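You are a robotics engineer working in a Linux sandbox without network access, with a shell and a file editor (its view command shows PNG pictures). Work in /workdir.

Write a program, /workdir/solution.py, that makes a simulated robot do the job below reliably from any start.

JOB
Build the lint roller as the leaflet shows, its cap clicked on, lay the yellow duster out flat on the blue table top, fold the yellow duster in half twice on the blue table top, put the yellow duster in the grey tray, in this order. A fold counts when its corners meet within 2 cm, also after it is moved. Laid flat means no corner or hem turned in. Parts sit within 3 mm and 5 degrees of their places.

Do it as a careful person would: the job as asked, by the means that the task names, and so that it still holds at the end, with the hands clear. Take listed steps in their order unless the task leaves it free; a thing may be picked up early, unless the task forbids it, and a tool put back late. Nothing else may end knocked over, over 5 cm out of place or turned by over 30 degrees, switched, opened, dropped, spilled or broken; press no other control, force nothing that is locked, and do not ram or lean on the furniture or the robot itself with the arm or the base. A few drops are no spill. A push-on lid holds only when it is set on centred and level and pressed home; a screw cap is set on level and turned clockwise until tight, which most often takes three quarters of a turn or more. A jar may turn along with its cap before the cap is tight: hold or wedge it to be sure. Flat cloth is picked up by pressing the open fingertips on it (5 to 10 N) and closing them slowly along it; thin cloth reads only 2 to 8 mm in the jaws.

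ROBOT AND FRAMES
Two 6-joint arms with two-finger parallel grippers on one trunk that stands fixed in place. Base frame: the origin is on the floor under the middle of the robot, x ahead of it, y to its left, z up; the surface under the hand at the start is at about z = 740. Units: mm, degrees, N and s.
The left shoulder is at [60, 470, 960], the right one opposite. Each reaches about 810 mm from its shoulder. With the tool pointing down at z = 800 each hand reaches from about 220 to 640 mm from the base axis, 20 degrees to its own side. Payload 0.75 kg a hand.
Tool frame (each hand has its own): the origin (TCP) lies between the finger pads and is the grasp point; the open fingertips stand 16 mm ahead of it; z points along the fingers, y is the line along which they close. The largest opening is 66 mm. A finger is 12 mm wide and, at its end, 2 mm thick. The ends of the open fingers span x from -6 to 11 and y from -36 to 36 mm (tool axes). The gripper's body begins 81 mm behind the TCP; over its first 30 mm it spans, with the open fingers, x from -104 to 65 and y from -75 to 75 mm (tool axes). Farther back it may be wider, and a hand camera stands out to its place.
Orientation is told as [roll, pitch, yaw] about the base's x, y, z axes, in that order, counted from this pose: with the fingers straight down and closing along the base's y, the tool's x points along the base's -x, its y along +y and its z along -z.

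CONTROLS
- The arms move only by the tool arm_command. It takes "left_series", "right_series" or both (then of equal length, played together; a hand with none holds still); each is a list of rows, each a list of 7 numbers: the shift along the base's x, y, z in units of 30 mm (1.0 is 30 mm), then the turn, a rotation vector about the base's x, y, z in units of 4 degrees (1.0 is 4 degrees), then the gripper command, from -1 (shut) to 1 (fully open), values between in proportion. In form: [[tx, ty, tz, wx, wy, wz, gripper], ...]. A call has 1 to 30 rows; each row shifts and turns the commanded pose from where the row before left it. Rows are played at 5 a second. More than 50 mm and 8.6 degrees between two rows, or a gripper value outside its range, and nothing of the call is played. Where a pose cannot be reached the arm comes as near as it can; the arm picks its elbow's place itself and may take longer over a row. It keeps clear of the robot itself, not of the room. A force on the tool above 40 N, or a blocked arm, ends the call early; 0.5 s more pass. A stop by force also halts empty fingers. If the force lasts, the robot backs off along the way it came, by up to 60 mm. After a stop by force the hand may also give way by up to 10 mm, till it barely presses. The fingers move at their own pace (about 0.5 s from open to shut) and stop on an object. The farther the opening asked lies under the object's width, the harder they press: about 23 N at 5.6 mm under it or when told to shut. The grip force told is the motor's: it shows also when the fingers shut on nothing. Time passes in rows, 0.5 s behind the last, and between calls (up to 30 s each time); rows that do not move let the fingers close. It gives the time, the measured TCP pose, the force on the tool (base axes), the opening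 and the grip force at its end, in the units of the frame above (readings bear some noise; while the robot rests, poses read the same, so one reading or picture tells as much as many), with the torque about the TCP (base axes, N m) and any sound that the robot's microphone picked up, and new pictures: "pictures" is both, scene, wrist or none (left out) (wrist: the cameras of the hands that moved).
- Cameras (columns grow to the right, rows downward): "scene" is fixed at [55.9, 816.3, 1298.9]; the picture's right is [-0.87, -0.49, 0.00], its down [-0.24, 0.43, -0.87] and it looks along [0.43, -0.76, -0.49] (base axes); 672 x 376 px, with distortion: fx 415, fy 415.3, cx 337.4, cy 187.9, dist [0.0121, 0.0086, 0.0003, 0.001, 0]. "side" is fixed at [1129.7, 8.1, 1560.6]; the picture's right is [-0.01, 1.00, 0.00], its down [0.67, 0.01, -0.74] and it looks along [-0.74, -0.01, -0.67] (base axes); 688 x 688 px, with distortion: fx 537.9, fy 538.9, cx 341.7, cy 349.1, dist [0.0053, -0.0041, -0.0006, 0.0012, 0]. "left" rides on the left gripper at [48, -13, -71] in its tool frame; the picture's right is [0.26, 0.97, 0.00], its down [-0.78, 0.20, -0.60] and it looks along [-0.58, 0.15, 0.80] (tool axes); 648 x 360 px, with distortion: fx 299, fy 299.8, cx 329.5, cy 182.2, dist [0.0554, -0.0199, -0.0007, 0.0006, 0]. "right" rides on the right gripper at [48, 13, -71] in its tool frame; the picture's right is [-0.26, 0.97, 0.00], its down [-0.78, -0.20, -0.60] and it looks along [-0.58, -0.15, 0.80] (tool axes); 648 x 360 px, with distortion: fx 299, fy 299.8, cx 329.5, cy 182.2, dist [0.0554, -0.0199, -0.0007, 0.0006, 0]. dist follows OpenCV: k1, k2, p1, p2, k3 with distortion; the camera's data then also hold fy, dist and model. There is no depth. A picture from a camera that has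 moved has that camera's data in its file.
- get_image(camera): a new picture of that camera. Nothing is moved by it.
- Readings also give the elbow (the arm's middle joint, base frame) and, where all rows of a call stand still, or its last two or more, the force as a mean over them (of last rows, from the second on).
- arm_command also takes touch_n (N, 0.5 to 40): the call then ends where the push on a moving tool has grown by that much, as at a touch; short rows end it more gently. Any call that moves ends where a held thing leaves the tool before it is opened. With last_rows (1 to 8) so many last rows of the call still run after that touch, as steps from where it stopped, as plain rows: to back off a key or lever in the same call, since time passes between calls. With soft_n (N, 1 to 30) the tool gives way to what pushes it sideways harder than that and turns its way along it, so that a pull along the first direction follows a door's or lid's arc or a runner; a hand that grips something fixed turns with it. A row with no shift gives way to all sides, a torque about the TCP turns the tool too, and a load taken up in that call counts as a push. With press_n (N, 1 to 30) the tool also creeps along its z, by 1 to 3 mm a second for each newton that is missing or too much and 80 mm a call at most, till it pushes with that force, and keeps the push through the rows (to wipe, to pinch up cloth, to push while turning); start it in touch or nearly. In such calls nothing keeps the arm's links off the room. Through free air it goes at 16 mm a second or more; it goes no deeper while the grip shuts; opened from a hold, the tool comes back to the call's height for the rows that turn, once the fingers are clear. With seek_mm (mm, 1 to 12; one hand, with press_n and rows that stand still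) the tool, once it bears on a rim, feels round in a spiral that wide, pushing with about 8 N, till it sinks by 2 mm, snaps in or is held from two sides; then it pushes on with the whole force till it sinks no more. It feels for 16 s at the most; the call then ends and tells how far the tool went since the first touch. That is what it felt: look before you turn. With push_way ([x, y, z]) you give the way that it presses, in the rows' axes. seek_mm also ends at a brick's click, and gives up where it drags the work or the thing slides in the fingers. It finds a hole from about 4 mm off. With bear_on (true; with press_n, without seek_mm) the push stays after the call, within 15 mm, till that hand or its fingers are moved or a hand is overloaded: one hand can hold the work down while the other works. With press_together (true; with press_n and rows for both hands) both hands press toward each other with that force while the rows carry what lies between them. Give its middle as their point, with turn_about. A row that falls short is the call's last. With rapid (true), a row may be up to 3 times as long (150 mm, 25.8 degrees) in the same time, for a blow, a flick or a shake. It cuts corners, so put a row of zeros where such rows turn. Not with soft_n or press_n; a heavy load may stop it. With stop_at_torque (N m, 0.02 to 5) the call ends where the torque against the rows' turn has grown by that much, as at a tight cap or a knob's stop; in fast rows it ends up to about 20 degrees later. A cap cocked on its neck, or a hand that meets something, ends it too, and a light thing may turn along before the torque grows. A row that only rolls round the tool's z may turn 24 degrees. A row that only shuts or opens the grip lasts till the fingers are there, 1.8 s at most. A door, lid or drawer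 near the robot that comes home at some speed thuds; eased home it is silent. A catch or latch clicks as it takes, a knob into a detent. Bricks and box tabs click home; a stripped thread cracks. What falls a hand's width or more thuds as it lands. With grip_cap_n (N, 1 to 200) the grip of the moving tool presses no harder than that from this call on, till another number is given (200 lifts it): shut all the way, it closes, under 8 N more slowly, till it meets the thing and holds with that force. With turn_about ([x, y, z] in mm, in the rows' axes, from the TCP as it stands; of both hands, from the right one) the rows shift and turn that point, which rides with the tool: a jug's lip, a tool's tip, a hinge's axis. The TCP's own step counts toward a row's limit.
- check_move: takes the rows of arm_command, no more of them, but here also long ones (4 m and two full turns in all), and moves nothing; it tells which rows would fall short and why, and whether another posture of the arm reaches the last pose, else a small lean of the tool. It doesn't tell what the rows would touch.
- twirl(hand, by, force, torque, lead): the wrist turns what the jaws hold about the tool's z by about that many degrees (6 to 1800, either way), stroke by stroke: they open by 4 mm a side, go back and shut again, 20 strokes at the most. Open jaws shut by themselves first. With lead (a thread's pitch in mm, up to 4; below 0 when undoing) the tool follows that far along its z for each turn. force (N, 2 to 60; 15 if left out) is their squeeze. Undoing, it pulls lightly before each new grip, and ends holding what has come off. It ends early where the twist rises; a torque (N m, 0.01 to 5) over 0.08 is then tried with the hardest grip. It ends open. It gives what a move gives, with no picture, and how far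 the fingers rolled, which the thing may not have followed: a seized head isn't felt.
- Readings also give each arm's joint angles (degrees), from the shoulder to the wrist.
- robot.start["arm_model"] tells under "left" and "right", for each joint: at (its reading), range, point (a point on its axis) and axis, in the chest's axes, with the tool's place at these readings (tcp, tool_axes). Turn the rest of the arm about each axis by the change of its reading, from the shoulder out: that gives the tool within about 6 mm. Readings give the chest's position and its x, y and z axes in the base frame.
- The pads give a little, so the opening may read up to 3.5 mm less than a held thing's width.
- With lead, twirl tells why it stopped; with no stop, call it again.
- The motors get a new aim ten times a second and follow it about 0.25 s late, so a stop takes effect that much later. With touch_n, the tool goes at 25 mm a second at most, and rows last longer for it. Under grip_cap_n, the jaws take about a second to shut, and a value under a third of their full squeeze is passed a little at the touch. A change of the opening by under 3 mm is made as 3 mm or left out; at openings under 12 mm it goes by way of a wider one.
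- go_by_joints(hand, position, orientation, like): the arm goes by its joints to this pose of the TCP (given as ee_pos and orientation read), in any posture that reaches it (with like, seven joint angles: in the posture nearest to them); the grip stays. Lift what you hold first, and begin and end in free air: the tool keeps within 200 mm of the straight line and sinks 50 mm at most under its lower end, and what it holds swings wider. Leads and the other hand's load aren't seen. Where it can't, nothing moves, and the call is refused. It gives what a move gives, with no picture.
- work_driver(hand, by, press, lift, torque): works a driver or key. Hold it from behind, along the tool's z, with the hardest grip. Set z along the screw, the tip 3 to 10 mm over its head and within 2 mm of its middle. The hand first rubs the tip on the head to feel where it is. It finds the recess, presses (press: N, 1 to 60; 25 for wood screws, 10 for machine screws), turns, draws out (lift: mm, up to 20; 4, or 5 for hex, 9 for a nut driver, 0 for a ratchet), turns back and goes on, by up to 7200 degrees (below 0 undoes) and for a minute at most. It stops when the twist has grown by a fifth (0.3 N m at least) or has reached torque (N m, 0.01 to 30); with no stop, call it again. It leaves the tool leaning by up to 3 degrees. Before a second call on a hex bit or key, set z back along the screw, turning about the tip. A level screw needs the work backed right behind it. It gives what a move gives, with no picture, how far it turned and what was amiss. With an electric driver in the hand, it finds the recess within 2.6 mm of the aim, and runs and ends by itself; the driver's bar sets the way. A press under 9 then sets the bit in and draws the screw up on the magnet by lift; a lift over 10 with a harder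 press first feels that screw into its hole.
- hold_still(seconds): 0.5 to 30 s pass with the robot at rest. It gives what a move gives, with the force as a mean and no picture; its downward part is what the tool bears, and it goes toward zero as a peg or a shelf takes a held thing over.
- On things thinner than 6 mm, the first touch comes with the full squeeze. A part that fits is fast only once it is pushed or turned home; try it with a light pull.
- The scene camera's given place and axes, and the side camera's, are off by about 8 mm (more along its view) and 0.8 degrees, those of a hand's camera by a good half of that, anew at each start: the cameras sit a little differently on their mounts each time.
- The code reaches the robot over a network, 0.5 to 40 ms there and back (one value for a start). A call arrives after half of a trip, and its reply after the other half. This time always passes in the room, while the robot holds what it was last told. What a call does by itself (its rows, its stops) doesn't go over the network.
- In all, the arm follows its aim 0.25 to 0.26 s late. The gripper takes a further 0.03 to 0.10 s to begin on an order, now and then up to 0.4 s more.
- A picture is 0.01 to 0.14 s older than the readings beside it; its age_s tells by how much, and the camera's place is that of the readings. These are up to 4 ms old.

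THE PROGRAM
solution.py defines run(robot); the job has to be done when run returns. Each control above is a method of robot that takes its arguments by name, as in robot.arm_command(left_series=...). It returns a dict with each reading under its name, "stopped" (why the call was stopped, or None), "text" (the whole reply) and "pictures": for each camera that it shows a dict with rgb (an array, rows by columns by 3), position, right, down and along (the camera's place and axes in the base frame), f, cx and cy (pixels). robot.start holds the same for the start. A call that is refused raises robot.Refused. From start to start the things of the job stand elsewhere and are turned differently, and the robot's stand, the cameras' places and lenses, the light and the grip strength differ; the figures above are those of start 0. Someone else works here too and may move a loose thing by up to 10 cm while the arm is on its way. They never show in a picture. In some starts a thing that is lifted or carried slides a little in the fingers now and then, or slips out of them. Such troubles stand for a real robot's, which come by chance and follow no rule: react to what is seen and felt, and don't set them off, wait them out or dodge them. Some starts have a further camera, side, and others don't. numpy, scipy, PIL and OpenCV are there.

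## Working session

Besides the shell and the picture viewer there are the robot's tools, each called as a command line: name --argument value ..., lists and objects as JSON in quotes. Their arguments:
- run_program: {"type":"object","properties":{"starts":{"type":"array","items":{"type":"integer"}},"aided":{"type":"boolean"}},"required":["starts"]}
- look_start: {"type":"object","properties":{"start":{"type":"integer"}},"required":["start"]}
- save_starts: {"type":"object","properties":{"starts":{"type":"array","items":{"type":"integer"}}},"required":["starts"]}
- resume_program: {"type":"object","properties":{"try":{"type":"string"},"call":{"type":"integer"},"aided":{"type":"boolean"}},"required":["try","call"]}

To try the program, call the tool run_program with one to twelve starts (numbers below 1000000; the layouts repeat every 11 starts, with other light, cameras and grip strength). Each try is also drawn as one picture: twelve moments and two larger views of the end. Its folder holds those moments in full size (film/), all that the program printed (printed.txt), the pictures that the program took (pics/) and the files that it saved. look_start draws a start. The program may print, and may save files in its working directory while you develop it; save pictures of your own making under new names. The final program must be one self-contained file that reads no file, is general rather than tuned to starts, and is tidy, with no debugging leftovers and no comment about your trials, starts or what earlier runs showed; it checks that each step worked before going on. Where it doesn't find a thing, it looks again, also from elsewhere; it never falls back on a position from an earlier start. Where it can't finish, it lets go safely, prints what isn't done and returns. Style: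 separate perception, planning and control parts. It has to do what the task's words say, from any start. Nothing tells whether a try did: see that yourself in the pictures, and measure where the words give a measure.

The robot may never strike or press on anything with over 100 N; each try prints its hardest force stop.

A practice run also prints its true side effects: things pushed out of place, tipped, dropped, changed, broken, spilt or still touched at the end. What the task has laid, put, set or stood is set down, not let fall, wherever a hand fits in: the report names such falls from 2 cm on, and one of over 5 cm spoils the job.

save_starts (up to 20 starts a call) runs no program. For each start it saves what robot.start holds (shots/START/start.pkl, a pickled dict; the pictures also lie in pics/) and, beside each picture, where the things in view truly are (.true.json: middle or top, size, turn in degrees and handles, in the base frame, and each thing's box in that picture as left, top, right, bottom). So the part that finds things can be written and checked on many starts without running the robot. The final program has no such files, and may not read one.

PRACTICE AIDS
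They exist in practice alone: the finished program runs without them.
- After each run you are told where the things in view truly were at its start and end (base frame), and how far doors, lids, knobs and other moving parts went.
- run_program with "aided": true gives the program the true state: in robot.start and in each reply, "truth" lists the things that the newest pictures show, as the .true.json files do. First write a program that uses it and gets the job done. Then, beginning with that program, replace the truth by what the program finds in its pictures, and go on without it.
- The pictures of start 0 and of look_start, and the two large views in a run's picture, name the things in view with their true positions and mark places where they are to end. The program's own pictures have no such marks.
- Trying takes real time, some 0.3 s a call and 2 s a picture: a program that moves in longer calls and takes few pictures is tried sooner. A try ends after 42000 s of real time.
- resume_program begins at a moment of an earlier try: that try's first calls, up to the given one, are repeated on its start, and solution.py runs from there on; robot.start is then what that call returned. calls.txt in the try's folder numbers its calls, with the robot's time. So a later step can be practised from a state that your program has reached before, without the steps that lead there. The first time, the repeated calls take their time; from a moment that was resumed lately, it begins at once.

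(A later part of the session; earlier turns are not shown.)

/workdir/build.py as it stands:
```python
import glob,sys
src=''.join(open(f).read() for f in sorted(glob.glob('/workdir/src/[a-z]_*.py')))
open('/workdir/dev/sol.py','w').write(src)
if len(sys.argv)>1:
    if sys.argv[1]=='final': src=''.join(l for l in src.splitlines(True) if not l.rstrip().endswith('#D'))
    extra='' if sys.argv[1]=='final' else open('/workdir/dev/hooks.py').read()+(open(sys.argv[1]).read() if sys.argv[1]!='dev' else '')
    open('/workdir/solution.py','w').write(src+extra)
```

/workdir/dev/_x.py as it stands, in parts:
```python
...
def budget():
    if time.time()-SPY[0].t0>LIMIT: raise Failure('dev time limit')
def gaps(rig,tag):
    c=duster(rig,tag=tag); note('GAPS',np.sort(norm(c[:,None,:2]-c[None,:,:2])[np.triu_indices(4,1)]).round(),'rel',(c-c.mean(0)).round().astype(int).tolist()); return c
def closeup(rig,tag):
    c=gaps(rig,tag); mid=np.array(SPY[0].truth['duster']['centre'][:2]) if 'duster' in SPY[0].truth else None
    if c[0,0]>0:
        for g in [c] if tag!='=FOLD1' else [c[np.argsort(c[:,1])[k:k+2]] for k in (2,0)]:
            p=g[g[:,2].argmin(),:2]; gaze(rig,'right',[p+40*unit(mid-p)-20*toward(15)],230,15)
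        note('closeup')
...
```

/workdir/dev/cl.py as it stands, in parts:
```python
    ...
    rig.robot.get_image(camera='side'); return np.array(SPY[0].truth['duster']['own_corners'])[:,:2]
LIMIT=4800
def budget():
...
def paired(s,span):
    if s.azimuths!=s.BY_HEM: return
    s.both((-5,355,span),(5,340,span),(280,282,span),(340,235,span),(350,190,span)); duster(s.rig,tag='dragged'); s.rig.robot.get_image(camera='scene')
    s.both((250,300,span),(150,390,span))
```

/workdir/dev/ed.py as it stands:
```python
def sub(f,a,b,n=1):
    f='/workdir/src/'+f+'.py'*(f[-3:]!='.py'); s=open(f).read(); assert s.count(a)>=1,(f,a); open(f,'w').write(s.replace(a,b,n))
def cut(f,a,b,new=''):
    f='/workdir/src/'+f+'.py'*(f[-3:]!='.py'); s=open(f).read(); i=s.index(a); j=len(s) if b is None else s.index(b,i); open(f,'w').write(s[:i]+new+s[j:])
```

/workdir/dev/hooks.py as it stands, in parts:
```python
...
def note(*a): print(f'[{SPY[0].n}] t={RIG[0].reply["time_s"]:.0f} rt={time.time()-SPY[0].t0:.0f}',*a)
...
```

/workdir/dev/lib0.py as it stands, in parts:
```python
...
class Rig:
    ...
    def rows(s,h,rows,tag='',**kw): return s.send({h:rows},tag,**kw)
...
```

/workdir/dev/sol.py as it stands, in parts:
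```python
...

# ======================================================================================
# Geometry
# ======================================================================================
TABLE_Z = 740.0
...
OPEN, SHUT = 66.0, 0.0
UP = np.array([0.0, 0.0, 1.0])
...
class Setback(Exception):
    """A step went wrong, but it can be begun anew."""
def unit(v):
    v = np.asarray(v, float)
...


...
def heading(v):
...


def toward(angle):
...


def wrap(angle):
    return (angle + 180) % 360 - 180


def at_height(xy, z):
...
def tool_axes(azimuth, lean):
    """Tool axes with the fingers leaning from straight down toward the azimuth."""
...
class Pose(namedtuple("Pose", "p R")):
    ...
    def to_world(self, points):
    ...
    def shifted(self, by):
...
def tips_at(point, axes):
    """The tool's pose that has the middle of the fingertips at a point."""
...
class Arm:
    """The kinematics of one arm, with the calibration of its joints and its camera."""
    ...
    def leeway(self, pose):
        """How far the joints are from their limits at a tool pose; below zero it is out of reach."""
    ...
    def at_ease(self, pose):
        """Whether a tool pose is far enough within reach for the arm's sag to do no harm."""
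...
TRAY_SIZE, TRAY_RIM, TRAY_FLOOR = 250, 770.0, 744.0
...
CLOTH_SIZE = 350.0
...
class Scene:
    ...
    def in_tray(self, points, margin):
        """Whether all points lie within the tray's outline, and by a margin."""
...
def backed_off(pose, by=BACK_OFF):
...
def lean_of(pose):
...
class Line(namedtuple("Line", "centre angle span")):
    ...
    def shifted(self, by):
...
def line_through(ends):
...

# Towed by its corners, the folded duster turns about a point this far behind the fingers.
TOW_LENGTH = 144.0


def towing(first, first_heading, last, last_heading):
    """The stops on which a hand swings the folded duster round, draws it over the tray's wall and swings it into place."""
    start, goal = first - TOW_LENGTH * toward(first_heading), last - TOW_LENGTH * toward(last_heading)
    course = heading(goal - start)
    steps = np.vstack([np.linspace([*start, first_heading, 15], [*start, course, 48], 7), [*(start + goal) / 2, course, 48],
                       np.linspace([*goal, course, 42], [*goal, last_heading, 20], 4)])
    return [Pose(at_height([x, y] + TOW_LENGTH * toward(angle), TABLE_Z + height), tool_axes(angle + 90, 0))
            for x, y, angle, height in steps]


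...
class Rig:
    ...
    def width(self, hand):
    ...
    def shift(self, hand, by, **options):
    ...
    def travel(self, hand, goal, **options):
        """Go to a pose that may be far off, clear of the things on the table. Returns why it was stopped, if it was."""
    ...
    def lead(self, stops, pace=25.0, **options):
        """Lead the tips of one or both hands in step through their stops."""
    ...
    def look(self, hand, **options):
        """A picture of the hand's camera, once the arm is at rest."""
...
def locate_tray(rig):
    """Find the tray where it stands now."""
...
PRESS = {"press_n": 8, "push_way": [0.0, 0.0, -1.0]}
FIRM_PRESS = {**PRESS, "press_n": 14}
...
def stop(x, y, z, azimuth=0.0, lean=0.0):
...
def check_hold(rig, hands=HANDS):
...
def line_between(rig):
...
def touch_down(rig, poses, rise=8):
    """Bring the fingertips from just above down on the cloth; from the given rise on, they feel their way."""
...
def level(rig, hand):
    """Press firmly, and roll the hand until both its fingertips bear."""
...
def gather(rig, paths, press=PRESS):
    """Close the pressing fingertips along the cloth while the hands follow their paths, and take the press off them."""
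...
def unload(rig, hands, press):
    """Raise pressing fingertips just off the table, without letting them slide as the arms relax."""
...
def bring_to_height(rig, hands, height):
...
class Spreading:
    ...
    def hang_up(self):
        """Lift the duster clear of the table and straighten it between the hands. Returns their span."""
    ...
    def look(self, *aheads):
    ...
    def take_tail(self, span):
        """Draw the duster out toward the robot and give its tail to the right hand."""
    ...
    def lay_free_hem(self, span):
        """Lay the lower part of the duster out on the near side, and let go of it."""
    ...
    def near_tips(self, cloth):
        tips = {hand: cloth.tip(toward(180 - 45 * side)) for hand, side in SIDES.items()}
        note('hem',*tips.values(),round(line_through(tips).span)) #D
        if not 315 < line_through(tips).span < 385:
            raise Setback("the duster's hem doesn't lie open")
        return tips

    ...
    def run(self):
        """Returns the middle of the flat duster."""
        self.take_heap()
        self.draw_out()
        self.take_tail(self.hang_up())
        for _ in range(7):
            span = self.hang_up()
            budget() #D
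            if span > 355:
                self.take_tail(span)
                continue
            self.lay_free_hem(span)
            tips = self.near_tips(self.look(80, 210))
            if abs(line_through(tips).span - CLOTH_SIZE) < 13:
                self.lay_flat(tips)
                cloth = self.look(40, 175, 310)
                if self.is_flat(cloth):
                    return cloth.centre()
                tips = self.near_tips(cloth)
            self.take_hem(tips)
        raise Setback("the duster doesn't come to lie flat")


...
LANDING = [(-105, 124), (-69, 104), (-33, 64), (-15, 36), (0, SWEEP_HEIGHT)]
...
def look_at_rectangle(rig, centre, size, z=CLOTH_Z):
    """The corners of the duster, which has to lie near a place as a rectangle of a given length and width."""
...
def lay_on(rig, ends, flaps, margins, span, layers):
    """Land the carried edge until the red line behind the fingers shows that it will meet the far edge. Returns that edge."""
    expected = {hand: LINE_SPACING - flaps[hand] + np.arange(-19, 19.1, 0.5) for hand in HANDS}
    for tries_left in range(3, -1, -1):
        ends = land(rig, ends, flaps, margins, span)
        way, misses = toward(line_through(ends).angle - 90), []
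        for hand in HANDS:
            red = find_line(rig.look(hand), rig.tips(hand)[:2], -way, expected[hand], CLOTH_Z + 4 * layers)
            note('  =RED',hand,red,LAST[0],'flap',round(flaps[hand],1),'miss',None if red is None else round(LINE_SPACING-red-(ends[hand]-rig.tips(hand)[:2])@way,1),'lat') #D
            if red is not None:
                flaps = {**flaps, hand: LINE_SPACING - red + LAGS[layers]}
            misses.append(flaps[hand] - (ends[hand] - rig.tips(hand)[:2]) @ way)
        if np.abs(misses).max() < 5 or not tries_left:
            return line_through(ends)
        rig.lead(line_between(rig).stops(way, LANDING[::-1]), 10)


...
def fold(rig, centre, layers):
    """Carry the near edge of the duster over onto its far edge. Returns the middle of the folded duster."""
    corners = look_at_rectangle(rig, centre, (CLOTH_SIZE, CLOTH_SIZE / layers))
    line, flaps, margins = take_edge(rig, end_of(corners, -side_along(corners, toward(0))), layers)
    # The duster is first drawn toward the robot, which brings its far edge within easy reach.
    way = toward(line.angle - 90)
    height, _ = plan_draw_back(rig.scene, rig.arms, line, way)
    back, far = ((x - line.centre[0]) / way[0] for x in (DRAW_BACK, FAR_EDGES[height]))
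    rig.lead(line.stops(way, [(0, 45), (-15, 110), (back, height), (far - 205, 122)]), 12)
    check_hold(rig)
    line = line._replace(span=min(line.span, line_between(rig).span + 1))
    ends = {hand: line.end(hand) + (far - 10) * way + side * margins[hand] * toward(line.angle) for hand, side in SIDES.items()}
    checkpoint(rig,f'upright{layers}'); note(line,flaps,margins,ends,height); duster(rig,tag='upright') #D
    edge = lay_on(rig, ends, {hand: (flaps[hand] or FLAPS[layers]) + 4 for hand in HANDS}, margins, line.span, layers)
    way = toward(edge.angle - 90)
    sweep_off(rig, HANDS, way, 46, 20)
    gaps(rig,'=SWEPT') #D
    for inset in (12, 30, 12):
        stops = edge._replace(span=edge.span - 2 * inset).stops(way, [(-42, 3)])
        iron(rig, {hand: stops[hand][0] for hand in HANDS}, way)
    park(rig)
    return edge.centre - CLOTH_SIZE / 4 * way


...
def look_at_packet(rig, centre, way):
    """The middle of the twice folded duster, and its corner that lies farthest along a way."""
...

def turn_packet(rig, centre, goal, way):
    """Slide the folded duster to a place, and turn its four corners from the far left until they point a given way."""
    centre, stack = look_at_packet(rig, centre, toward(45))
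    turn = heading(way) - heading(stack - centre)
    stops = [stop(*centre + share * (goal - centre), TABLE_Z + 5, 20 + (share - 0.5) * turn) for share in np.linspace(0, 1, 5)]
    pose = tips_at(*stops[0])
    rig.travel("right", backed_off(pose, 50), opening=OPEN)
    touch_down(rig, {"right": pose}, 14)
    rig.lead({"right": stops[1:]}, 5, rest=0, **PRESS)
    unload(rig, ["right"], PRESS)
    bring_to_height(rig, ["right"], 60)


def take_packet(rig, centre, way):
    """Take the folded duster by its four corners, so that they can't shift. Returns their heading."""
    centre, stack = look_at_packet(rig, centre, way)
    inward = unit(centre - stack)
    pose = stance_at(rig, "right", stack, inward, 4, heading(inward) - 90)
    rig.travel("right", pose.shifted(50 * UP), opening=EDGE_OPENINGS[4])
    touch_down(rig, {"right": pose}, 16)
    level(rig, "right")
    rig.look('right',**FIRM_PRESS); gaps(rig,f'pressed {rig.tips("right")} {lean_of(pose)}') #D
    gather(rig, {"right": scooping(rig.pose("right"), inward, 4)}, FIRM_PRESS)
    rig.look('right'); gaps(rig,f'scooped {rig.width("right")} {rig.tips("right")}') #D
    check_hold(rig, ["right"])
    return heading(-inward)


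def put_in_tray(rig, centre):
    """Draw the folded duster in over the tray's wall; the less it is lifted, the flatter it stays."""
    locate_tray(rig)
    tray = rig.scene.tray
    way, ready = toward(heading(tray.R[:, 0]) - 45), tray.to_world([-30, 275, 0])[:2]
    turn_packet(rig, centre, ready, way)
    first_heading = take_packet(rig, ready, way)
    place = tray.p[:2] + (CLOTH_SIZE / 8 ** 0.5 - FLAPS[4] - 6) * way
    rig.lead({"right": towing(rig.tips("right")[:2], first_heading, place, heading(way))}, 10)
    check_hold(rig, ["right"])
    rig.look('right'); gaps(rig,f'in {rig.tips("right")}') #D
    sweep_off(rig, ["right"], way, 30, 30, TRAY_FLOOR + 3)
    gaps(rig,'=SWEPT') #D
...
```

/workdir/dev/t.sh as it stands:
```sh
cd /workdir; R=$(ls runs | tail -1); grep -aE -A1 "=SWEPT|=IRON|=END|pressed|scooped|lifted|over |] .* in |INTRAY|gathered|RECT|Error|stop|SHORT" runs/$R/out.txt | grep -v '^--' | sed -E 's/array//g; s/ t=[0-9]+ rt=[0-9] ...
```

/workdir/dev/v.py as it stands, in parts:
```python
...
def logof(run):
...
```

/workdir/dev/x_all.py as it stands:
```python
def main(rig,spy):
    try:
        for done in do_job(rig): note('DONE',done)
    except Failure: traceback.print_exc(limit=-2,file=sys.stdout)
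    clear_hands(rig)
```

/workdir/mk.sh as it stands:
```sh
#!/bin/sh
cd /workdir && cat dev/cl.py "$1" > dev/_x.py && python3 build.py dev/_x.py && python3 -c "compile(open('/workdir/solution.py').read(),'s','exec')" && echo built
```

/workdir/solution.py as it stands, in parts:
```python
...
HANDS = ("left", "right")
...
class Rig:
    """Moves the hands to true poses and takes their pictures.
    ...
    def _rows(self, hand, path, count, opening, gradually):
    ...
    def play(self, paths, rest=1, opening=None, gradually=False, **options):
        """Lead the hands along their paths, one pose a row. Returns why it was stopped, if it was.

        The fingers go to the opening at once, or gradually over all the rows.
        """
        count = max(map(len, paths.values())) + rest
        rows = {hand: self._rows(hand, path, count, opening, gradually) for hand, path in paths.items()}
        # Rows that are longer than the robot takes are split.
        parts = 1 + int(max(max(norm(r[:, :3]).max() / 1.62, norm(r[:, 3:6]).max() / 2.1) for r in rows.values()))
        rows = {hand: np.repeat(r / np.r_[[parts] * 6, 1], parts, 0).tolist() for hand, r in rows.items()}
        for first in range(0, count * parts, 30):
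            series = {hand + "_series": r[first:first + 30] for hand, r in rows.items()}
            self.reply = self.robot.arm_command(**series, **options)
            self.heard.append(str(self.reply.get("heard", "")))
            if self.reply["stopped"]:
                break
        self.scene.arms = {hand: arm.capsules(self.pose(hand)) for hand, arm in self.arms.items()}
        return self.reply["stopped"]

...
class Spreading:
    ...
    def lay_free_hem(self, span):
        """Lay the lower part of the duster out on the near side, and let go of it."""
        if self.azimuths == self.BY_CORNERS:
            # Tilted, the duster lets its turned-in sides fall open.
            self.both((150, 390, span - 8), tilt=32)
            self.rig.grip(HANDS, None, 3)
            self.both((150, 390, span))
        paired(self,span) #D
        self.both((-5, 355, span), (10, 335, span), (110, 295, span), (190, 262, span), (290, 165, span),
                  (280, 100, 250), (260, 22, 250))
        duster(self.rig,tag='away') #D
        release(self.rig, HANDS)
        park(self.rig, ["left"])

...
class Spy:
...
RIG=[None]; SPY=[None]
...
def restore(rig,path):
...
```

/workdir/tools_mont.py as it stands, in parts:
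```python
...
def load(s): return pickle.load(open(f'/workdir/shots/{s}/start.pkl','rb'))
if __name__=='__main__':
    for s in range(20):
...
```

```bash
cd /workdir && cat dev/hooks.py; cat > dev/times.py <<'E'
import sys; sys.path.insert(0,'/workdir/dev')
from v import *
import collections,re
run=sys.argv[1]; log=logof(run)
T={int(l.split()[0]):float(l.split()[1]) for l in open(f'/workdir/runs/{run}/calls.txt') if l[0].isdigit()}
tot=collections.Counter(); rows=collections.Counter(); cnt=collections.Counter(); top=collections.Counter()
for d in log:
    n=d['n']
    if n not in T or n-1 not in T or 'build_roller' in d['tag'] or 'survey' in d['tag'] or T[n]<430: continue
    kw=d['kw']; r=max([len(v) if hasattr(v,'__len__') else v for k,v in kw.items() if k.endswith('series')]+[0])
    parts=[p for p in d['tag'].split('/') if p not in('main','do_job','play','move_all','move','lead','grip','run')]
    key='/'.join(parts[-2:]); tot[key]+=T[n]-T[n-1]; rows[key]+=0.2*r+0.5*(r>0); cnt[key]+=1; top[parts[0] if parts else '']+=T[n]-T[n-1]
print(sum(tot.values()),sum(rows.values()),{k:round(v) for k,v in top.items()})
for k,v in tot.most_common(32): print(f'{k:45s} n={cnt[k]:3d} t={v:6.1f} rows={rows[k]:6.1f}')
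E
python3 dev/times.py 122_start101; nproc
```

```text
# ---------------- development hooks (never in the final file) ----------------
import sys, pickle, time, traceback, os
np.set_printoptions(suppress=True, linewidth=200, precision=1)
NAMES={'lint roller handle':'stand','bearing ring':'ring','roller drum':'drum','fresh lint roll':'roll','roller end cap':'cap','roller cover':'cover','yellow duster':'duster','grey tray':'tray','leaflet':'leaflet'}
class Spy:
    def __init__(s, robot):
        s.r=robot; s.start=robot.start; s.Refused=robot.Refused; s.log=[]; s.truth={}; s.n=0; s.t0=time.time(); s.keep('start',{},robot.start)
    def keep(s,name,kw,r):
        d={k:v for k,v in r.items() if k!='text'}; d['call']=name; d['n']=s.n; d['kw']=kw
        f=sys._getframe(2); tags=[]
        while f and f.f_code.co_name!='run': tags.append(f.f_code.co_name); f=f.f_back
        d['tag']='/'.join(tags[::-1])
        if RIG[0] is not None: d['arms']={h:(a.offsets.copy(),tuple(a.mount)) for h,a in RIG[0].arms.items()}
        if d.get('pictures'): d['pictures']={c:{**p,'rgb':cv2.imencode('.jpg',np.asarray(p['rgb']),[1,95,cv2.IMWRITE_JPEG_SAMPLING_FACTOR,cv2.IMWRITE_JPEG_SAMPLING_FACTOR_444])[1]} for c,p in d['pictures'].items()}
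        s.log.append(d)
        for t in r.get('truth',[]):
            if t['name'] in NAMES: s.truth[NAMES[t['name']]]=t
        if r.get('stopped') or r.get('heard'): print(f'  [{s.n}] {d["tag"]} stop:',r.get('stopped'),'| sound:',r.get('heard'))
    def __getattr__(s,name):
        def call(**kw):
            r=getattr(s.r,name)(**kw); s.n+=1; s.keep(name,kw,r); return r
        return call
RIG=[None]; SPY=[None]
def note(*a): print(f'[{SPY[0].n}] t={RIG[0].reply["time_s"]:.0f} rt={time.time()-SPY[0].t0:.0f}',*a)
def plain(x):
    if isinstance(x,Body): return ('B',x.name,tuple(x.pose))
    if isinstance(x,Pose): return ('P',tuple(x))
    return x
def unplain(x):
    if isinstance(x,tuple) and isinstance(x[0],str): return Body(x[1],Pose(*x[2])) if x[0]=='B' else Pose(*x[1])
    return x
def checkpoint(rig,name):
    st=dict(n=SPY[0].n,arms={h:(a.offsets,tuple(a.mount)) for h,a in rig.arms.items()},openings=dict(rig.openings),held={h:plain(b) for h,b in rig.held.items()},
            bodies={n:plain(b) for n,b in rig.scene.bodies.items()},leaflet=plain(rig.scene.leaflet),tray=plain(rig.scene.tray),front=rig.scene.front)
    pickle.dump(st,open(f'ck_{name}.pkl','wb')); note('checkpoint',name)
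def restore(rig,path):
    st=pickle.load(open(path,'rb'))
    for h,(o,m) in st['arms'].items(): rig.arms[h].offsets=o; rig.arms[h].mount=Pose(*m)
    rig.openings=st['openings']; rig.held={h:unplain(b) for h,b in st['held'].items()}
    rig.scene.bodies={n:unplain(b) for n,b in st['bodies'].items()}; rig.scene.leaflet=unplain(st['leaflet']); rig.scene.tray=unplain(st['tray'])
    SPY[0].n=st['n']; rig.scene.front=st.get('front') or rig.scene.bodies['stand'].pose.p[0]-280
def run(robot):
    sys.stdout=open('out.txt','w',buffering=1)
    spy=SPY[0]=Spy(robot); rig=RIG[0]=Rig(spy)
    try: main(rig,spy)
    except Exception: traceback.print_exc(file=sys.stdout)
    pickle.dump(spy.log,open('log.pkl','wb'))
1077.8 977.9 {'arrive': 12, 'enter': 21, 'push_home': 14, 'leave': 5, 'locate_tray': 9, 'take_heap': 35, 'draw_out': 47, 'hang_up': 55, 'take_tail': 43, 'lay_free_hem': 50, 'look': 29, 'lay_flat': 155, 'is_flat': 0, 'take_hem': 48, 'fold': 364, 'closeup': 14, 'turn_strip': 51, 'put_in_tray': 123, 'clear_hands': 3}
gaze/travel                                   n= 46 t=  99.7 rows=  92.0
park/travel                                   n= 13 t=  61.8 rows=  56.7
touch_down/settle                             n= 60 t=  45.7 rows=  42.0
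pinch/gather                                  n= 10 t=  45.3 rows=  19.0
gather/unload                                 n= 56 t=  43.0 rows=  39.2
take_corner/gather                            n= 16 t=  42.5 rows=  40.4
iron/touch_down                               n= 24 t=  38.9 rows=  37.8
take_corner/touch_down                        n= 24 t=  37.3 rows=  35.6
gaze/look                                     n= 46 t=  34.7 rows=  32.2
hang_up/tauten                                n= 45 t=  34.3 rows=  31.5
take_corner/level                             n= 25 t=  31.7 rows=  30.7
lay_on/land                                   n= 18 t=  29.1 rows=  27.2
take_corner/travel                            n=  8 t=  27.7 rows=  25.8
fold/iron                                     n= 12 t=  27.6 rows=  26.8
step/shift                                    n= 31 t=  26.5 rows=  24.7
iron/unload                                   n= 32 t=  24.7 rows=  22.4
pinch/touch_down                              n= 15 t=  23.2 rows=  22.5
lay_flat/both                                 n=  4 t=  20.4 rows=  18.4
draw_ahead/travel                             n=  4 t=  19.2 rows=  17.6
lay_free_hem/both                             n=  4 t=  17.9 rows=  16.4
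tour/travel                                   n=  6 t=  14.4 rows=  13.6
see_far_edge/look                             n= 18 t=  13.5 rows=  12.6
lay_flat/sweep_off                            n= 10 t=  13.4 rows=  12.8
hang_up/both                                  n=  3 t=  12.8 rows=  11.9
turn_strip/travel                             n=  2 t=  12.7 rows=   8.6
fold/sweep_off                                n=  8 t=  12.2 rows=  11.8
see_corner/look                               n= 16 t=  12.1 rows=  11.2
put_in_tray                                   n=  2 t=  11.8 rows=  11.6
fold                                          n=  2 t=  11.5 rows=  11.2
iron/bring_to_height                          n=  8 t=  11.0 rows=  10.6
draw_out                                      n=  2 t=  10.3 rows=  10.0
pinch/travel                                  n=  5 t=  10.0 rows=   8.9
2
```

```bash
cd /workdir && cp -r src src_bak_122 && python3 - <<'E'
import sys; sys.path.insert(0,'dev')
from ed import *
sub('i_duster','if not 315 < line_through(tips).span < 385:','if not 270 < line_through(tips).span < 385:')
sub('i_duster','''        for _ in range(7):
            span = self.hang_up()
            budget() #D
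            if span > 355:
                self.take_tail(span)
                continue
            self.lay_free_hem(span)
            tips = self.near_tips(self.look(80, 210))
            if abs(line_through(tips).span - CLOTH_SIZE) < 13:
''','''        patience = 4
        while patience > 0:
            span, patience = self.hang_up(), patience - 1
            budget() #D
            if span > 355:
                self.take_tail(span)
                continue
            self.lay_free_hem(span)
            tips = self.near_tips(self.look(80, 210))
            if abs(line_through(tips).span - CLOTH_SIZE) < 13:
                patience += 0.7
''')
sub('i_duster','''        note('hem',*tips.values(),round(line_through(tips).span)) #D
        if not 270 < line_through(tips).span < 385:''','''        note('area',round(cloth.area/350**2,2),' hem',*tips.values(),round(line_through(tips).span)) #D
        if not 270 < line_through(tips).span < 385 or cloth.area < CLOTH_SIZE ** 2 / 3:''')
sub('j_folding','for tries_left in range(3, -1, -1):','for tolerance in (5, 6.5, 8):')
sub('j_folding','''        if np.abs(misses).max() < 5 or not tries_left:
            return line_through(ends)
        rig.lead(line_between(rig).stops(way, LANDING[::-1]), 10)
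''','''        if np.abs(misses).max() < tolerance:
            return line_through(ends)
        rig.lead(line_between(rig).stops(way, LANDING[::-1]), 10)
    raise Setback("the duster's edges don't meet")
''')
sub('j_folding','for inset in (12, 30, 12):','for inset in (12, 24):')
cut('j_folding','def turn_packet(','# ======================================================================================\n# The job as a whole','''def turn_packet(rig, centre, goal, way):
    """Slide the folded duster to a place, and turn its closed corner from the near right until it points a given way."""
    centre, corner = look_at_packet(rig, centre, toward(-135))
    turn = wrap(heading(way) - heading(corner - centre))
    stops = [stop(*centre + share * (goal - centre), TABLE_Z + 5, 20 + (share - 0.5) * turn) for share in np.linspace(0, 1, 5)]
    pose = tips_at(*stops[0])
    rig.travel("right", backed_off(pose, 50), opening=OPEN)
    touch_down(rig, {"right": pose}, 14)
    rig.lead({"right": stops[1:]}, 5, rest=0, **PRESS)
    unload(rig, ["right"], PRESS)
    bring_to_height(rig, ["right"], 60)


def take_packet(rig, centre, way, side=90, floor=TABLE_Z):
    """Pinch all layers of the folded duster near the corner that points a given way. Returns that corner's heading."""
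    centre, corner = look_at_packet(rig, centre, way)
    way = unit(corner - centre)
    pose = tips_at(*stop(*corner - PACKET_INSET * way, floor + 3, heading(way) + side))
    rig.travel("right", pose.shifted(50 * UP), opening=PACKET_OPENING)
    touch_down(rig, {"right": pose}, 14)
    level(rig, "right")
    rig.look('right',**FIRM_PRESS); gaps(rig,f'pressed {rig.tips("right")} {lean_of(pose)}') #D
    gather(rig, {"right": [rig.pose("right")] * 18}, FIRM_PRESS)
    rig.look('right'); gaps(rig,f'scooped {rig.width("right")} {rig.tips("right")}') #D
    check_hold(rig, ["right"])
    return heading(way)


def smooth_out(rig, way, floor):
    """Set the pleat down, and draw it flat along a way with the outer fingertip."""
    touch_down(rig, {"right": tips_at(at_height(rig.tips("right"), floor + 3), rig.pose("right").R)}, 0)
    for opening in (30, PACKET_OPENING + 6):
        ahead = at_height((opening - rig.width("right")) / 2 * way, 0)
        rig.shift("right", ahead, pace=1.5, rest=0, opening=opening, gradually=True, **PRESS)
        rig.look('right',**PRESS); gaps(rig,f'opened {rig.width("right")} {rig.tips("right")}') #D
        if opening < PACKET_OPENING:
            level(rig, "right")
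    unload(rig, ["right"], PRESS)
    bring_to_height(rig, ["right"], 70)
    gaps(rig,'=SWEPT') #D


def put_in_tray(rig, centre):
    """Draw the folded duster in over the tray's wall; the less it is lifted, the flatter it stays."""
    locate_tray(rig)
    tray = rig.scene.tray
    course, way = (toward(heading(tray.R[:, 0]) - turn) for turn in (97, 135))
    ready = tray.to_world([70, 275, 0])[:2]
    turn_packet(rig, centre, ready, course)
    first_heading = take_packet(rig, ready, course)
    place = tray.p[:2] + (CLOTH_SIZE / 8 ** 0.5 - PACKET_INSET - PACKET_OPENING / 2 + 8) * way
    rig.lead({"right": towing(rig.tips("right")[:2], first_heading, place, heading(way))}, 10)
    check_hold(rig, ["right"])
    rig.look('right'); gaps(rig,f'in {rig.tips("right")}') #D
    smooth_out(rig, way, TRAY_FLOOR)
    corners = look_at_rectangle(rig, tray.p[:2], (CLOTH_SIZE / 2,) * 2, TRAY_FLOOR + 8)
    note('INTRAY',(corners-tray.p[:2]).round().tolist()); closeup(rig,'=END') #D
    if not rig.scene.in_tray(corners, 0):
        raise Setback("the duster doesn't lie within the tray")


''')
sub('e_planning','''# Towed by its corners, the folded duster turns about a point this far behind the fingers.
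TOW_LENGTH = 144.0''','''# The folded duster is pinched this far from a corner, and turns about a point this far behind the fingers as they tow it.
PACKET_INSET, PACKET_OPENING, TOW_LENGTH = 50.0, 50.0, 125.0''')
sub('e_planning','def towing(first, first_heading, last, last_heading):','def towing(first, first_heading, last, last_heading, side=90):')
sub('e_planning','tool_axes(angle + 90, 0))\n            for x, y, angle','tool_axes(angle + side, 0))\n            for x, y, angle')
E
cat dev/ed.py; python3 build.py; python3 - <<'E'
import sys; sys.path.insert(0,'/workdir/dev')
from sol import *
a=Arm('right')
for h in [(490,225),(540,275),(540,225),(490,275),(440,275),(440,225),(490,125),(490,175)]:
    t=np.array(h)+[-100,-615.]; way=toward(-135); ready=t+[70,275]; c=toward(-97)
    A=towing(ready+74*c,-97,t+57*way,-135)
    B=towing(t+74*toward(45),45,ready-57*c,83,-90)
    f=lambda S:' '.join(f'{min(a.leeway(tips_at(*s)),99):.0f}'+('' if a.at_ease(tips_at(*s)) else '!') for s in S)
    print(h,f(A),'|',f(B))
print([s.p.round().tolist() for s in A])
E
```

```text
def sub(f,a,b,n=1):
    f='/workdir/src/'+f+'.py'*(f[-3:]!='.py'); s=open(f).read(); assert s.count(a)>=1,(f,a); open(f,'w').write(s.replace(a,b,n))
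def cut(f,a,b,new=''):
    f='/workdir/src/'+f+'.py'*(f[-3:]!='.py'); s=open(f).read(); i=s.index(a); j=len(s) if b is None else s.index(b,i); open(f,'w').write(s[:i]+new+s[j:])
(490, 225) 25 26 26 27 27 28 28 33 28 24 20 16 | 28 28 29 29 29 29 30 29 -0! 2! 3! 5
(540, 275) 12 12 13 13 14 14 14 30 34 30 26 22 | 27 28 29 31 32 33 35 15 -11! -11! -11! -11!
(540, 225) 18 18 19 19 20 20 21 33 33 29 25 21 | 30 31 32 33 35 35 35 21 -11! -11! -11! -11!
(490, 275) 20 20 21 21 22 22 23 36 28 24 20 17 | 30 31 31 31 32 32 32 24 -11! -11! -11! -11!
(440, 275) 26 27 27 28 28 29 29 30 23 19 16 12 | 25 25 26 26 27 27 28 30 -1! 1! 2! 3!
(440, 225) 31 31 32 33 33 34 35 28 23 19 15 11 | 22 23 23 24 24 25 25 35 13 13 14 14
(490, 125) 32 32 33 34 35 35 36 31 29 25 21 17 | 25 26 26 26 26 26 27 36 19 19 20 20
(490, 175) 29 30 30 31 31 32 33 31 28 24 20 16 | 26 27 27 27 27 28 28 33 12 12 13 14
[[451.0, -238.0, 755.0], [451.0, -239.0, 760.0], [452.0, -239.0, 766.0], [452.0, -239.0, 772.0], [453.0, -239.0, 777.0], [453.0, -239.0, 782.0], [454.0, -239.0, 788.0], [440.0, -378.0, 788.0], [425.0, -516.0, 782.0], [398.0, -510.0, 775.0], [372.0, -498.0, 767.0], [350.0, -480.0, 760.0]]
```

```bash
cd /workdir && grep -a "FLAT?" runs/122_*/out.txt runs/113_*/out.txt | sed -E 's/runs.//; s/.out.txt//; s/ t=[0-9]+ rt=[0-9]+//' | cut -c1-220; python3 dev/story.py '122_*' 'laid' 5
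```

```text
122_start100:[541] FLAT? sides [350.  353.9 350.  351.3] cut 6.4 stray 4.4 area 0.968 [[626, 178, 741], [622, -174, 744], [279, -175, 741], [277, 172, 742]] open 0.99 top 750.0 
122_start101:[612] FLAT? sides [318.3 359.7 322.6 349.4] cut 9.3 stray 5.2 area 0.871 [[565, 136, 741], [547, -202, 741], [281, -229, 741], [271, 119, 744]] open 0.9 top 755.0 
122_start101:[728] FLAT? sides [355.  356.9 346.5 356.5] cut 5.9 stray 6.1 area 0.964 [[274, 123, 742], [267, -226, 745], [619, -231, 742], [622, 121, 742]] open 1.0 top 748.0 
122_start103:[524] FLAT? sides [319.3 357.1 322.3 343. ] cut 14.3 stray 8.0 area 0.795 [[516, 177, 741], [504, -141, 745], [222, -173, 748], [220, 169, 749]] open 0.9 top 760.0 
122_start103:[639] FLAT? sides [350.9 357.  325.  342. ] cut 7.9 stray 5.4 area 0.866 [[239, 166, 754], [222, -173, 741], [574, -185, 741], [562, 169, 741]] open 0.94 top 758.0 
122_start103:[758] FLAT? sides [352.2 358.5 339.5 348.8] cut 4.9 stray 7.2 area 0.894 [[565, 169, 741], [563, -175, 758], [220, -180, 748], [217, 164, 751]] open 0.98 top 758.0 
122_start103:[878] FLAT? sides [354.  353.4 338.6 351. ] cut 9.9 stray 8.9 area 0.887 [[222, 166, 750], [223, -172, 749], [570, -184, 742], [534, 164, 741]] open 0.98 top 755.0 
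122_start103:[996] FLAT? sides [322.4 354.1 328.1 353.9] cut 8.5 stray 18.9 area 0.834 [[566, 163, 741], [567, -157, 747], [224, -178, 746], [220, 168, 749]] open 0.91 top 762.0 
122_start103:[1115] FLAT? sides [342.9 354.9 328.2 352.3] cut 10.7 stray 14.2 area 0.855 [[223, 171, 750], [227, -170, 742], [576, -180, 741], [524, 168, 741]] open 0.94 top 758.0 
122_start105:[612] FLAT? sides [350.5 353.3 349.7 348.5] cut 11.7 stray 12.2 area 0.929 [[241, 123, 748], [236, -222, 741], [571, -251, 743], [592, 103, 741]] open 0.99 top 754.0 
122_start106:[1025] FLAT? sides [347.1 356.7 352.4 352.1] cut 10.2 stray 6.3 area 0.983 [[573, 28, 746], [574, -316, 741], [229, -329, 741], [220, 9, 741]] open 0.98 top 755.0 
122_start107:[526] FLAT? sides [334.1 358.4 357.2 351. ] cut 19.2 stray 12.5 area 0.932 [[593, 82, 741], [530, -258, 741], [244, -274, 750], [251, 63, 741]] open 0.97 top 758.0 
122_start107:[645] FLAT? sides [357.9 357.3 349.5 353. ] cut 6.3 stray 4.0 area 0.971 [[245, 70, 741], [237, -279, 746], [592, -291, 741], [588, 56, 750]] open 1.0 top 750.0 
122_start108:[846] FLAT? sides [325.2 344.7 331.3 359.5] cut 8.3 stray 8.1 area 0.895 [[533, -274, 741], [558, 51, 741], [239, 72, 742], [238, -275, 741]] open 0.91 top 756.0 
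122_start108:[964] FLAT? sides [346.8 358.8 347.9 347.6] cut 9.5 stray 6.2 area 0.945 [[241, -275, 752], [235, 56, 760], [570, 95, 741], [591, -257, 741]] open 0.98 top 760.0 
113_start76:[634] FLAT? sides [233.7 251.3 185.7 372.9] cut 92.1 stray 74.1 area 0.301 [[210, 93, 756], [335, -97, 741], [189, -266, 735], [403, 3, 745]] open 0.33 top 791.0 
113_start77:[768] FLAT? sides [346.9 354.  354.5 350.2] cut 5.2 stray 4.1 area 0.955 [[266, -227, 745], [612, -203, 741], [593, 147, 748], [244, 123, 743]] open 0.98 top 751.0 
113_start79:[1069] FLAT? sides [318.2 353.5 342.8 357.3] cut 9.6 stray 11.0 area 0.901 [[288, 113, 741], [288, -225, 745], [576, -266, 750], [601, 78, 750]] open 0.93 top 761.0 
113_start79:[1185] FLAT? sides [346.2 353.5 345.2 356.8] cut 11.3 stray 8.0 area 0.929 [[619, 126, 748], [618, -222, 752], [272, -229, 745], [288, 103, 741]] open 0.97 top 752.0 
113_start82:[630] FLAT? sides [350.  350.1 348.4 353.1] cut 23.9 stray 6.3 area 0.959 [[551, 184, 744], [585, -167, 747], [235, -200, 741], [205, 139, 741]] open 0.98 top 749.0 
113_start82:[746] FLAT? sides [340.2 340.4 354.3 356.1] cut 21.1 stray 22.6 area 0.944 [[241, 152, 742], [248, -192, 742], [532, -247, 762], [590, 94, 745]] open 0.94 top 768.0 
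113_start82:[864] FLAT? sides [338.7 348.4 316.  355.6] cut 19.3 stray 6.4 area 0.897 [[552, 174, 750], [579, -168, 745], [239, -198, 742], [260, 142, 742]] open 0.91 top 760.0 
113_start82:[979] FLAT? sides [345.  351.1 350.2 354.4] cut 19.1 stray 13.9 area 0.972 [[235, 159, 746], [225, -180, 748], [533, -237, 743], [573, 113, 758]] open 0.97 top 758.0 
113_start82:[1097] FLAT? sides [347.9 351.6 345.4 355.6] cut 8.6 stray 7.1 area 0.964 [[580, 150, 741], [559, -189, 756], [224, -192, 744], [236, 156, 741]] open 0.98 top 756.0 
113_start84:[562] FLAT? sides [324.1 356.7 319.9 354.4] cut 5.6 stray 7.5 area 0.891 [[522, 42, 741], [547, -293, 741], [239, -321, 753], [232, 20, 741]] open 0.9 top 766.0 
113_start84:[676] FLAT? sides [353.5 356.5 350.1 353.4] cut 7.5 stray 4.0 area 0.976 [[221, 29, 741], [228, -320, 741], [581, -317, 741], [564, 26, 751]] open 0.99 top 751.0 
113_start85:[1157] FLAT? sides [348.6 354.  351.1 355.2] cut 19.4 stray 8.3 area 0.968 [[597, -296, 741], [578, 24, 742], [257, 69, 746], [250, -274, 742]] open 0.97 top 760.0 
113_start87:[808] FLAT? sides [347.6 350.6 353.  354.8] cut 8.2 stray 6.0 area 0.975 [[582, 105, 741], [579, -242, 746], [227, -242, 745], [243, 93, 741]] open 0.97 top 752.0 
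15
```

View /workdir/view/m.png

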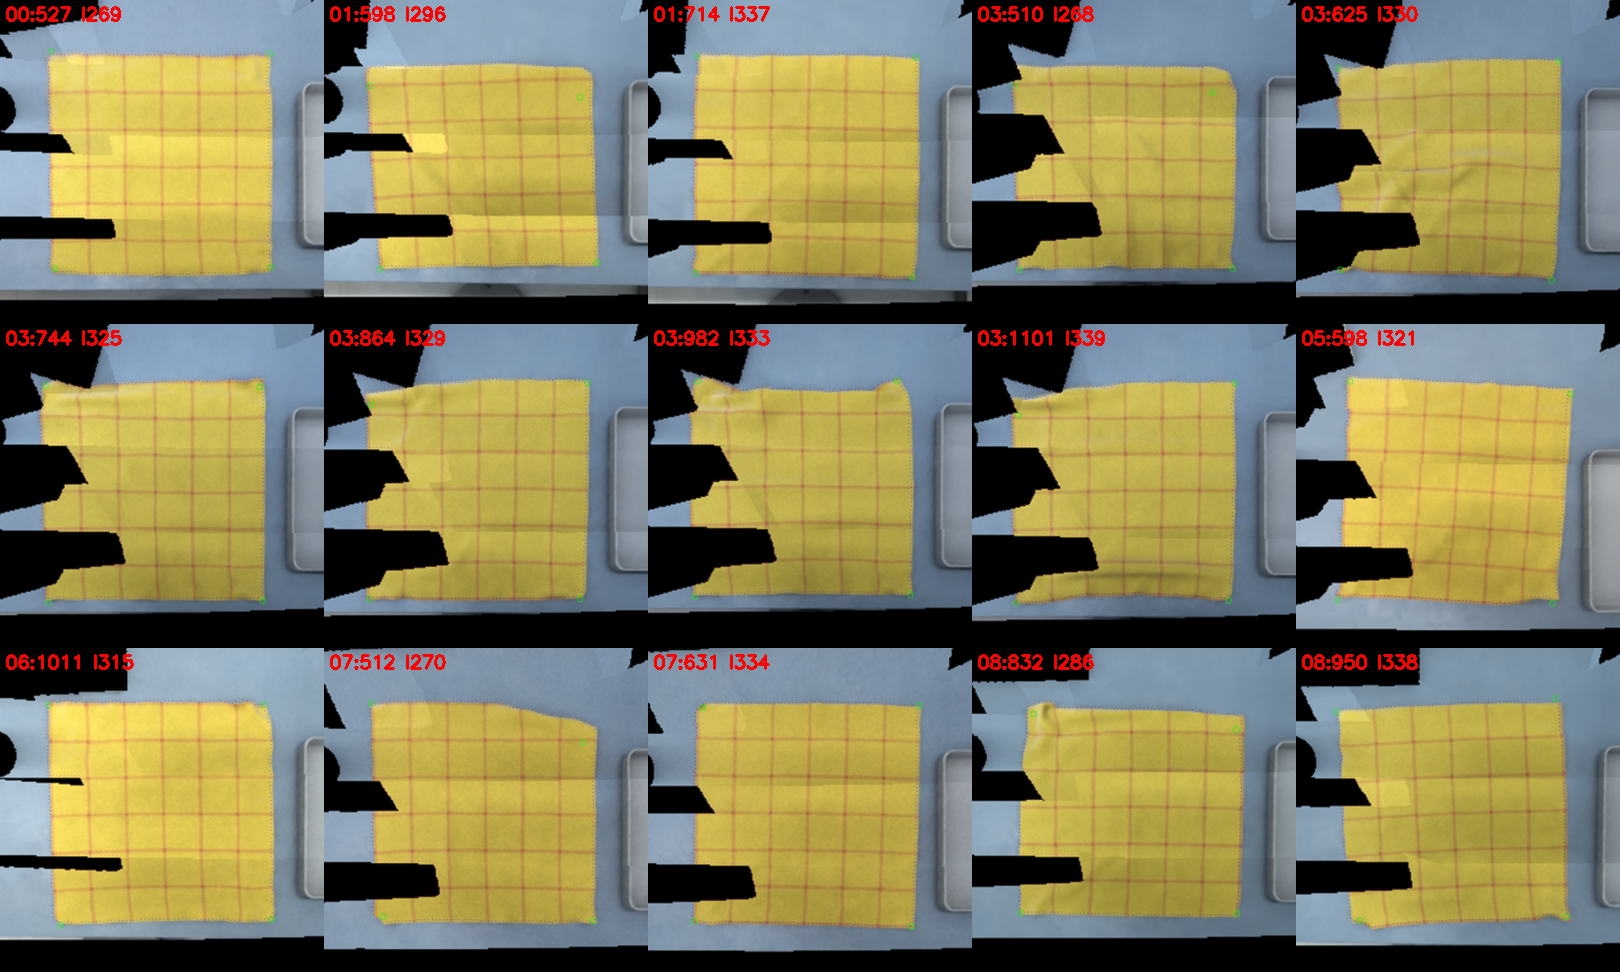

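```bash
cd /workdir && python3 - <<'E'
import sys; sys.path.insert(0,'dev')
from ed import *
sub('j_folding','''rig.pose("right").R)}, 0)
    for opening in (30, PACKET_OPENING + 6):
        ahead = at_height((opening - rig.width("right")) / 2 * way, 0)
        rig.shift("right", ahead, pace=1.5, rest=0, opening=opening, gradually=True, **PRESS)
        rig.look('right',**PRESS); gaps(rig,f'opened {rig.width("right")} {rig.tips("right")}') #D
        if opening < PACKET_OPENING:
            level(rig, "right")
    unload(rig, ["right"], PRESS)''','''rig.pose("right").R)}, 5)
    for opening, press in ((30, PRESS), (PACKET_OPENING + 6, FIRM_PRESS)):
        ahead = at_height((opening - rig.width("right")) / 2 * way, 0)
        rig.shift("right", ahead, pace=1.5, rest=0, opening=opening, gradually=True, **press)
        rig.look('right',**press); gaps(rig,f'opened {rig.width("right")} {rig.tips("right")}') #D
        if opening < PACKET_OPENING:
            level(rig, "right")
    unload(rig, ["right"], FIRM_PRESS)''')
sub('i_duster','        paired(self,span) #D\n','')
sub('j_folding','''            put_in_tray(rig, centre)
''','''            transports(rig,centre); return #D
            put_in_tray(rig, centre)
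''')
E
sed -i 's/^LIMIT=4800/LIMIT=4300/' dev/cl.py
cat >> dev/cl.py <<'E'
def out_by_stack(rig):
    tray=rig.scene.tray; way=toward(heading(tray.R[:,0])+45); note('=B')
    first=take_packet(rig,tray.p[:2],way,-90,TRAY_FLOOR)
    centre=tray.to_world([0,280,0])[:2]; way=toward(55)
    rig.lead({"right":towing(rig.tips("right")[:2],first,centre+57*way,55,-90)},10)
    check_hold(rig,["right"]); rig.look('right'); gaps(rig,f'in {rig.tips("right")}')
    smooth_out(rig,way,TABLE_Z); closeup(rig,'=END')
    return centre
def transports(rig,centre):
    try:
        for k in range(3):
            note('=A'); put_in_tray(rig,centre)
            if time.time()-SPY[0].t0>6500: break
            centre=out_by_stack(rig)
            if time.time()-SPY[0].t0>6300: break
    except Exception: traceback.print_exc(file=sys.stdout)
E
./mk.sh dev/x_all.py && cat > dev/dry.py <<'E'
import sys,pickle,time,os; sys.path.insert(0,'/workdir/dev'); os.chdir('/tmp')
g={'__name__':'x'}; exec(open('/workdir/solution.py').read(),g); globals().update({k:v for k,v in g.items() if not k.startswith('__')})
log=pickle.load(open('/workdir/runs/122_start101/log.pkl','rb'))
class Fake:
    Refused=RuntimeError
    def __init__(s): s.start=next(d for d in log[1030:] if d['call']=='arm_command'); s.start['pictures']={}
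spy=SPY[0]=Spy(Fake()); rig=RIG[0]=Rig(spy); restore(rig,'/workdir/runs/122_start101/ck_fold2.pkl')
P={h:rig.pose(h) for h in HANDS}; W={h:60 for h in HANDS}
Rig.pose=lambda s,h:P[h]; Rig.width=lambda s,h:W[h]; Rig.torque=lambda s,h:np.zeros(3)
def play(s,paths,rest=1,opening=None,gradually=False,**o):
    for h,p in paths.items():
        s._rows(h,p,max(map(len,paths.values()))+rest,opening,gradually)
        if p: P[h]=p[-1]
        if opening is not None: W[h]=max(opening,8)
        print(sys._getframe(1).f_code.co_name,len(p),s.tips(h).round(),round(lean_of(P[h])),W[h],o.get('press_n',''))
Rig.play=play; Rig.look=lambda s,h,**o:None
g['gaps']=g['closeup']=lambda rig,tag:print(tag); g['locate_tray']=lambda rig:None
ang=[0,38,0,0,0,38,0,0]*3
g['look_at_rectangle']=lambda rig,c,size,z=0:(lambda a:np.array([c+124*toward(45+90*k+a) for k in range(4)]))(ang.pop(0))
c=np.array([370,-80.]); put_in_tray(rig,c); print(out_by_stack(rig))
E
python3 dev/dry.py 2>&1 | tr '\n' ';' | cut -c1-4200
```

```text
built
travel 15 [370. -80. 795.] 0 66.0 ;move_all 3 [369. -82. 775.] 0 66.0 ;move_all 2 [369. -82. 763.] 0 66.0 ;move_all 1 [369. -82. 759.] 0 66.0 ;grip 0 [369. -82. 759.] 0 66.0 8;lead 29 [ 508. -115.  745.] 0 66.0 8;move_all 1 [ 509. -114.  751.] 0 66.0 ;move_all 1 [ 509. -114.  757.] 0 66.0 ;move_all 1 [ 509. -114.  763.] 0 66.0 ;move_all 1 [ 509. -114.  769.] 0 66.0 ;lead 3 [ 509. -114.  800.] 0 66.0 ;travel 8 [ 499. -188.  793.] 0 50.0 ;move_all 3 [ 497. -190.  773.] 0 50.0 ;move_all 2 [ 497. -190.  761.] 0 50.0 ;move_all 1 [ 497. -190.  757.] 0 50.0 ;grip 0 [ 497. -190.  757.] 0 50.0 8;level 1 [ 494. -191.  757.] 0 50.0 14;[1034] t=1392 rt=0 level right -0.0:0;pressed [ 494.4 -191.4  757. ] 0.0;gather 18 [ 490. -194.  757.] 0 8 14;grip 0 [ 490. -194.  757.] 0 8 ;[1034]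 t=1392 rt=0   gathered [8] [array([ 489.8, -194.3,  757. ])];move_all 1 [ 491. -193.  763.] 0 8 ;move_all 1 [ 491. -193.  769.] 0 8 ;move_all 1 [ 491. -193.  775.] 0 8 ;move_all 1 [ 491. -193.  781.] 0 8 ;scooped 8 [ 491.4 -193.3  781. ];lead 43 [ 398. -430.  760.] 0 8 ;in [ 397.9 -430.1  760. ];move_all 2 [ 396. -430.  768.] 0 8 ;move_all 2 [ 396. -430.  756.] 0 8 ;move_all 1 [ 396. -430.  752.] 0 8 ;grip 0 [ 396. -430.  752.] 0 8 8;move_all 8 [ 388. -438.  752.] 0 30 8;opened 30 [ 387.9 -438.2  752. ];level 1 [ 385. -438.  752.] 0 30 14;[1034] t=1392 rt=0 level right 0.0:0;move_all 9 [ 375. -448.  752.] 0 56.0 14;opened 56.0 [ 375.4 -447.7  752. ];move_all 1 [ 377. -448.  758.] 0 56.0 ;move_all 1 [ 377. -448.  764.] 0 56.0 ;move_all 1 [ 377. -448.  770.] 0 56.0 ;move_all 1 [ 377. -448.  776.] 0 56.0 ;lead 3 [ 377. -448.  810.] 0 56.0 ;=SWEPT;[1034] t=1392 rt=0 INTRAY [[88.0, 88.0], [-88.0, 88.0], [-88.0, -88.0], [88.0, -88.0]];=END;[1034] t=1392 rt=0 =B;travel 5 [ 490. -338.  797.] 0 50.0 ;move_all 3 [ 488. -338.  777.] 0 50.0 ;move_all 2 [ 488. -338.  765.] 0 50.0 ;move_all 1 [ 488. -338.  761.] 0 50.0 ;grip 0 [ 488. -338.  761.] 0 50.0 8;level 1 [ 485. -339.  761.] 0 50.0 14;[1034] t=1392 rt=0 level right 0.0:0;pressed [ 485.1 -339.3  761. ] 0.0;gather 18 [ 480. -341.  761.] 0 8 14;grip 0 [ 480. -341.  761.] 0 8 ;[1034] t=1392 rt=0   gathered [8] [array([ 479.9, -340.9,  761. ])];move_all 1 [ 482. -340.  767.] 0 8 ;move_all 1 [ 482. -340.  773.] 0 8 ;move_all 1 [ 482. -340.  779.] 0 8 ;move_all 1 [ 482. -340.  785.] 0 8 ;scooped 8 [ 481.8 -340.3  785. ];lead 48 [471. -63. 760.] 0 8 ;in [470.7 -63.3 760. ];move_all 1 [469. -65. 764.] 0 8 ;move_all 2 [469. -65. 752.] 0 8 ;move_all 1 [469. -65. 748.] 0 8 ;grip 0 [469. -65. 748.] 0 8 8;move_all 8 [475. -56. 748.] 0 30 8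;opened 30 [475.4 -55.8 748. ];level 1 [473. -58. 748.] 0 30 14;[1034] t=1392 rt=0 level right 0.0:0;move_all 9 [481. -48. 748.] 0 56.0 14;opened 56.0 [480.6 -47.5 748. ];move_all 1 [482. -46. 754.] 0 56.0 ;move_all 1 [482. -46. 760.] 0 56.0 ;move_all 1 [482. -46. 766.] 0 56.0 ;move_all 1 [482. -46. 772.] 0 56.0 ;lead 4 [482. -46. 810.] 5 56.0 ;=SWEPT;=END;[ 438. -110.];
```

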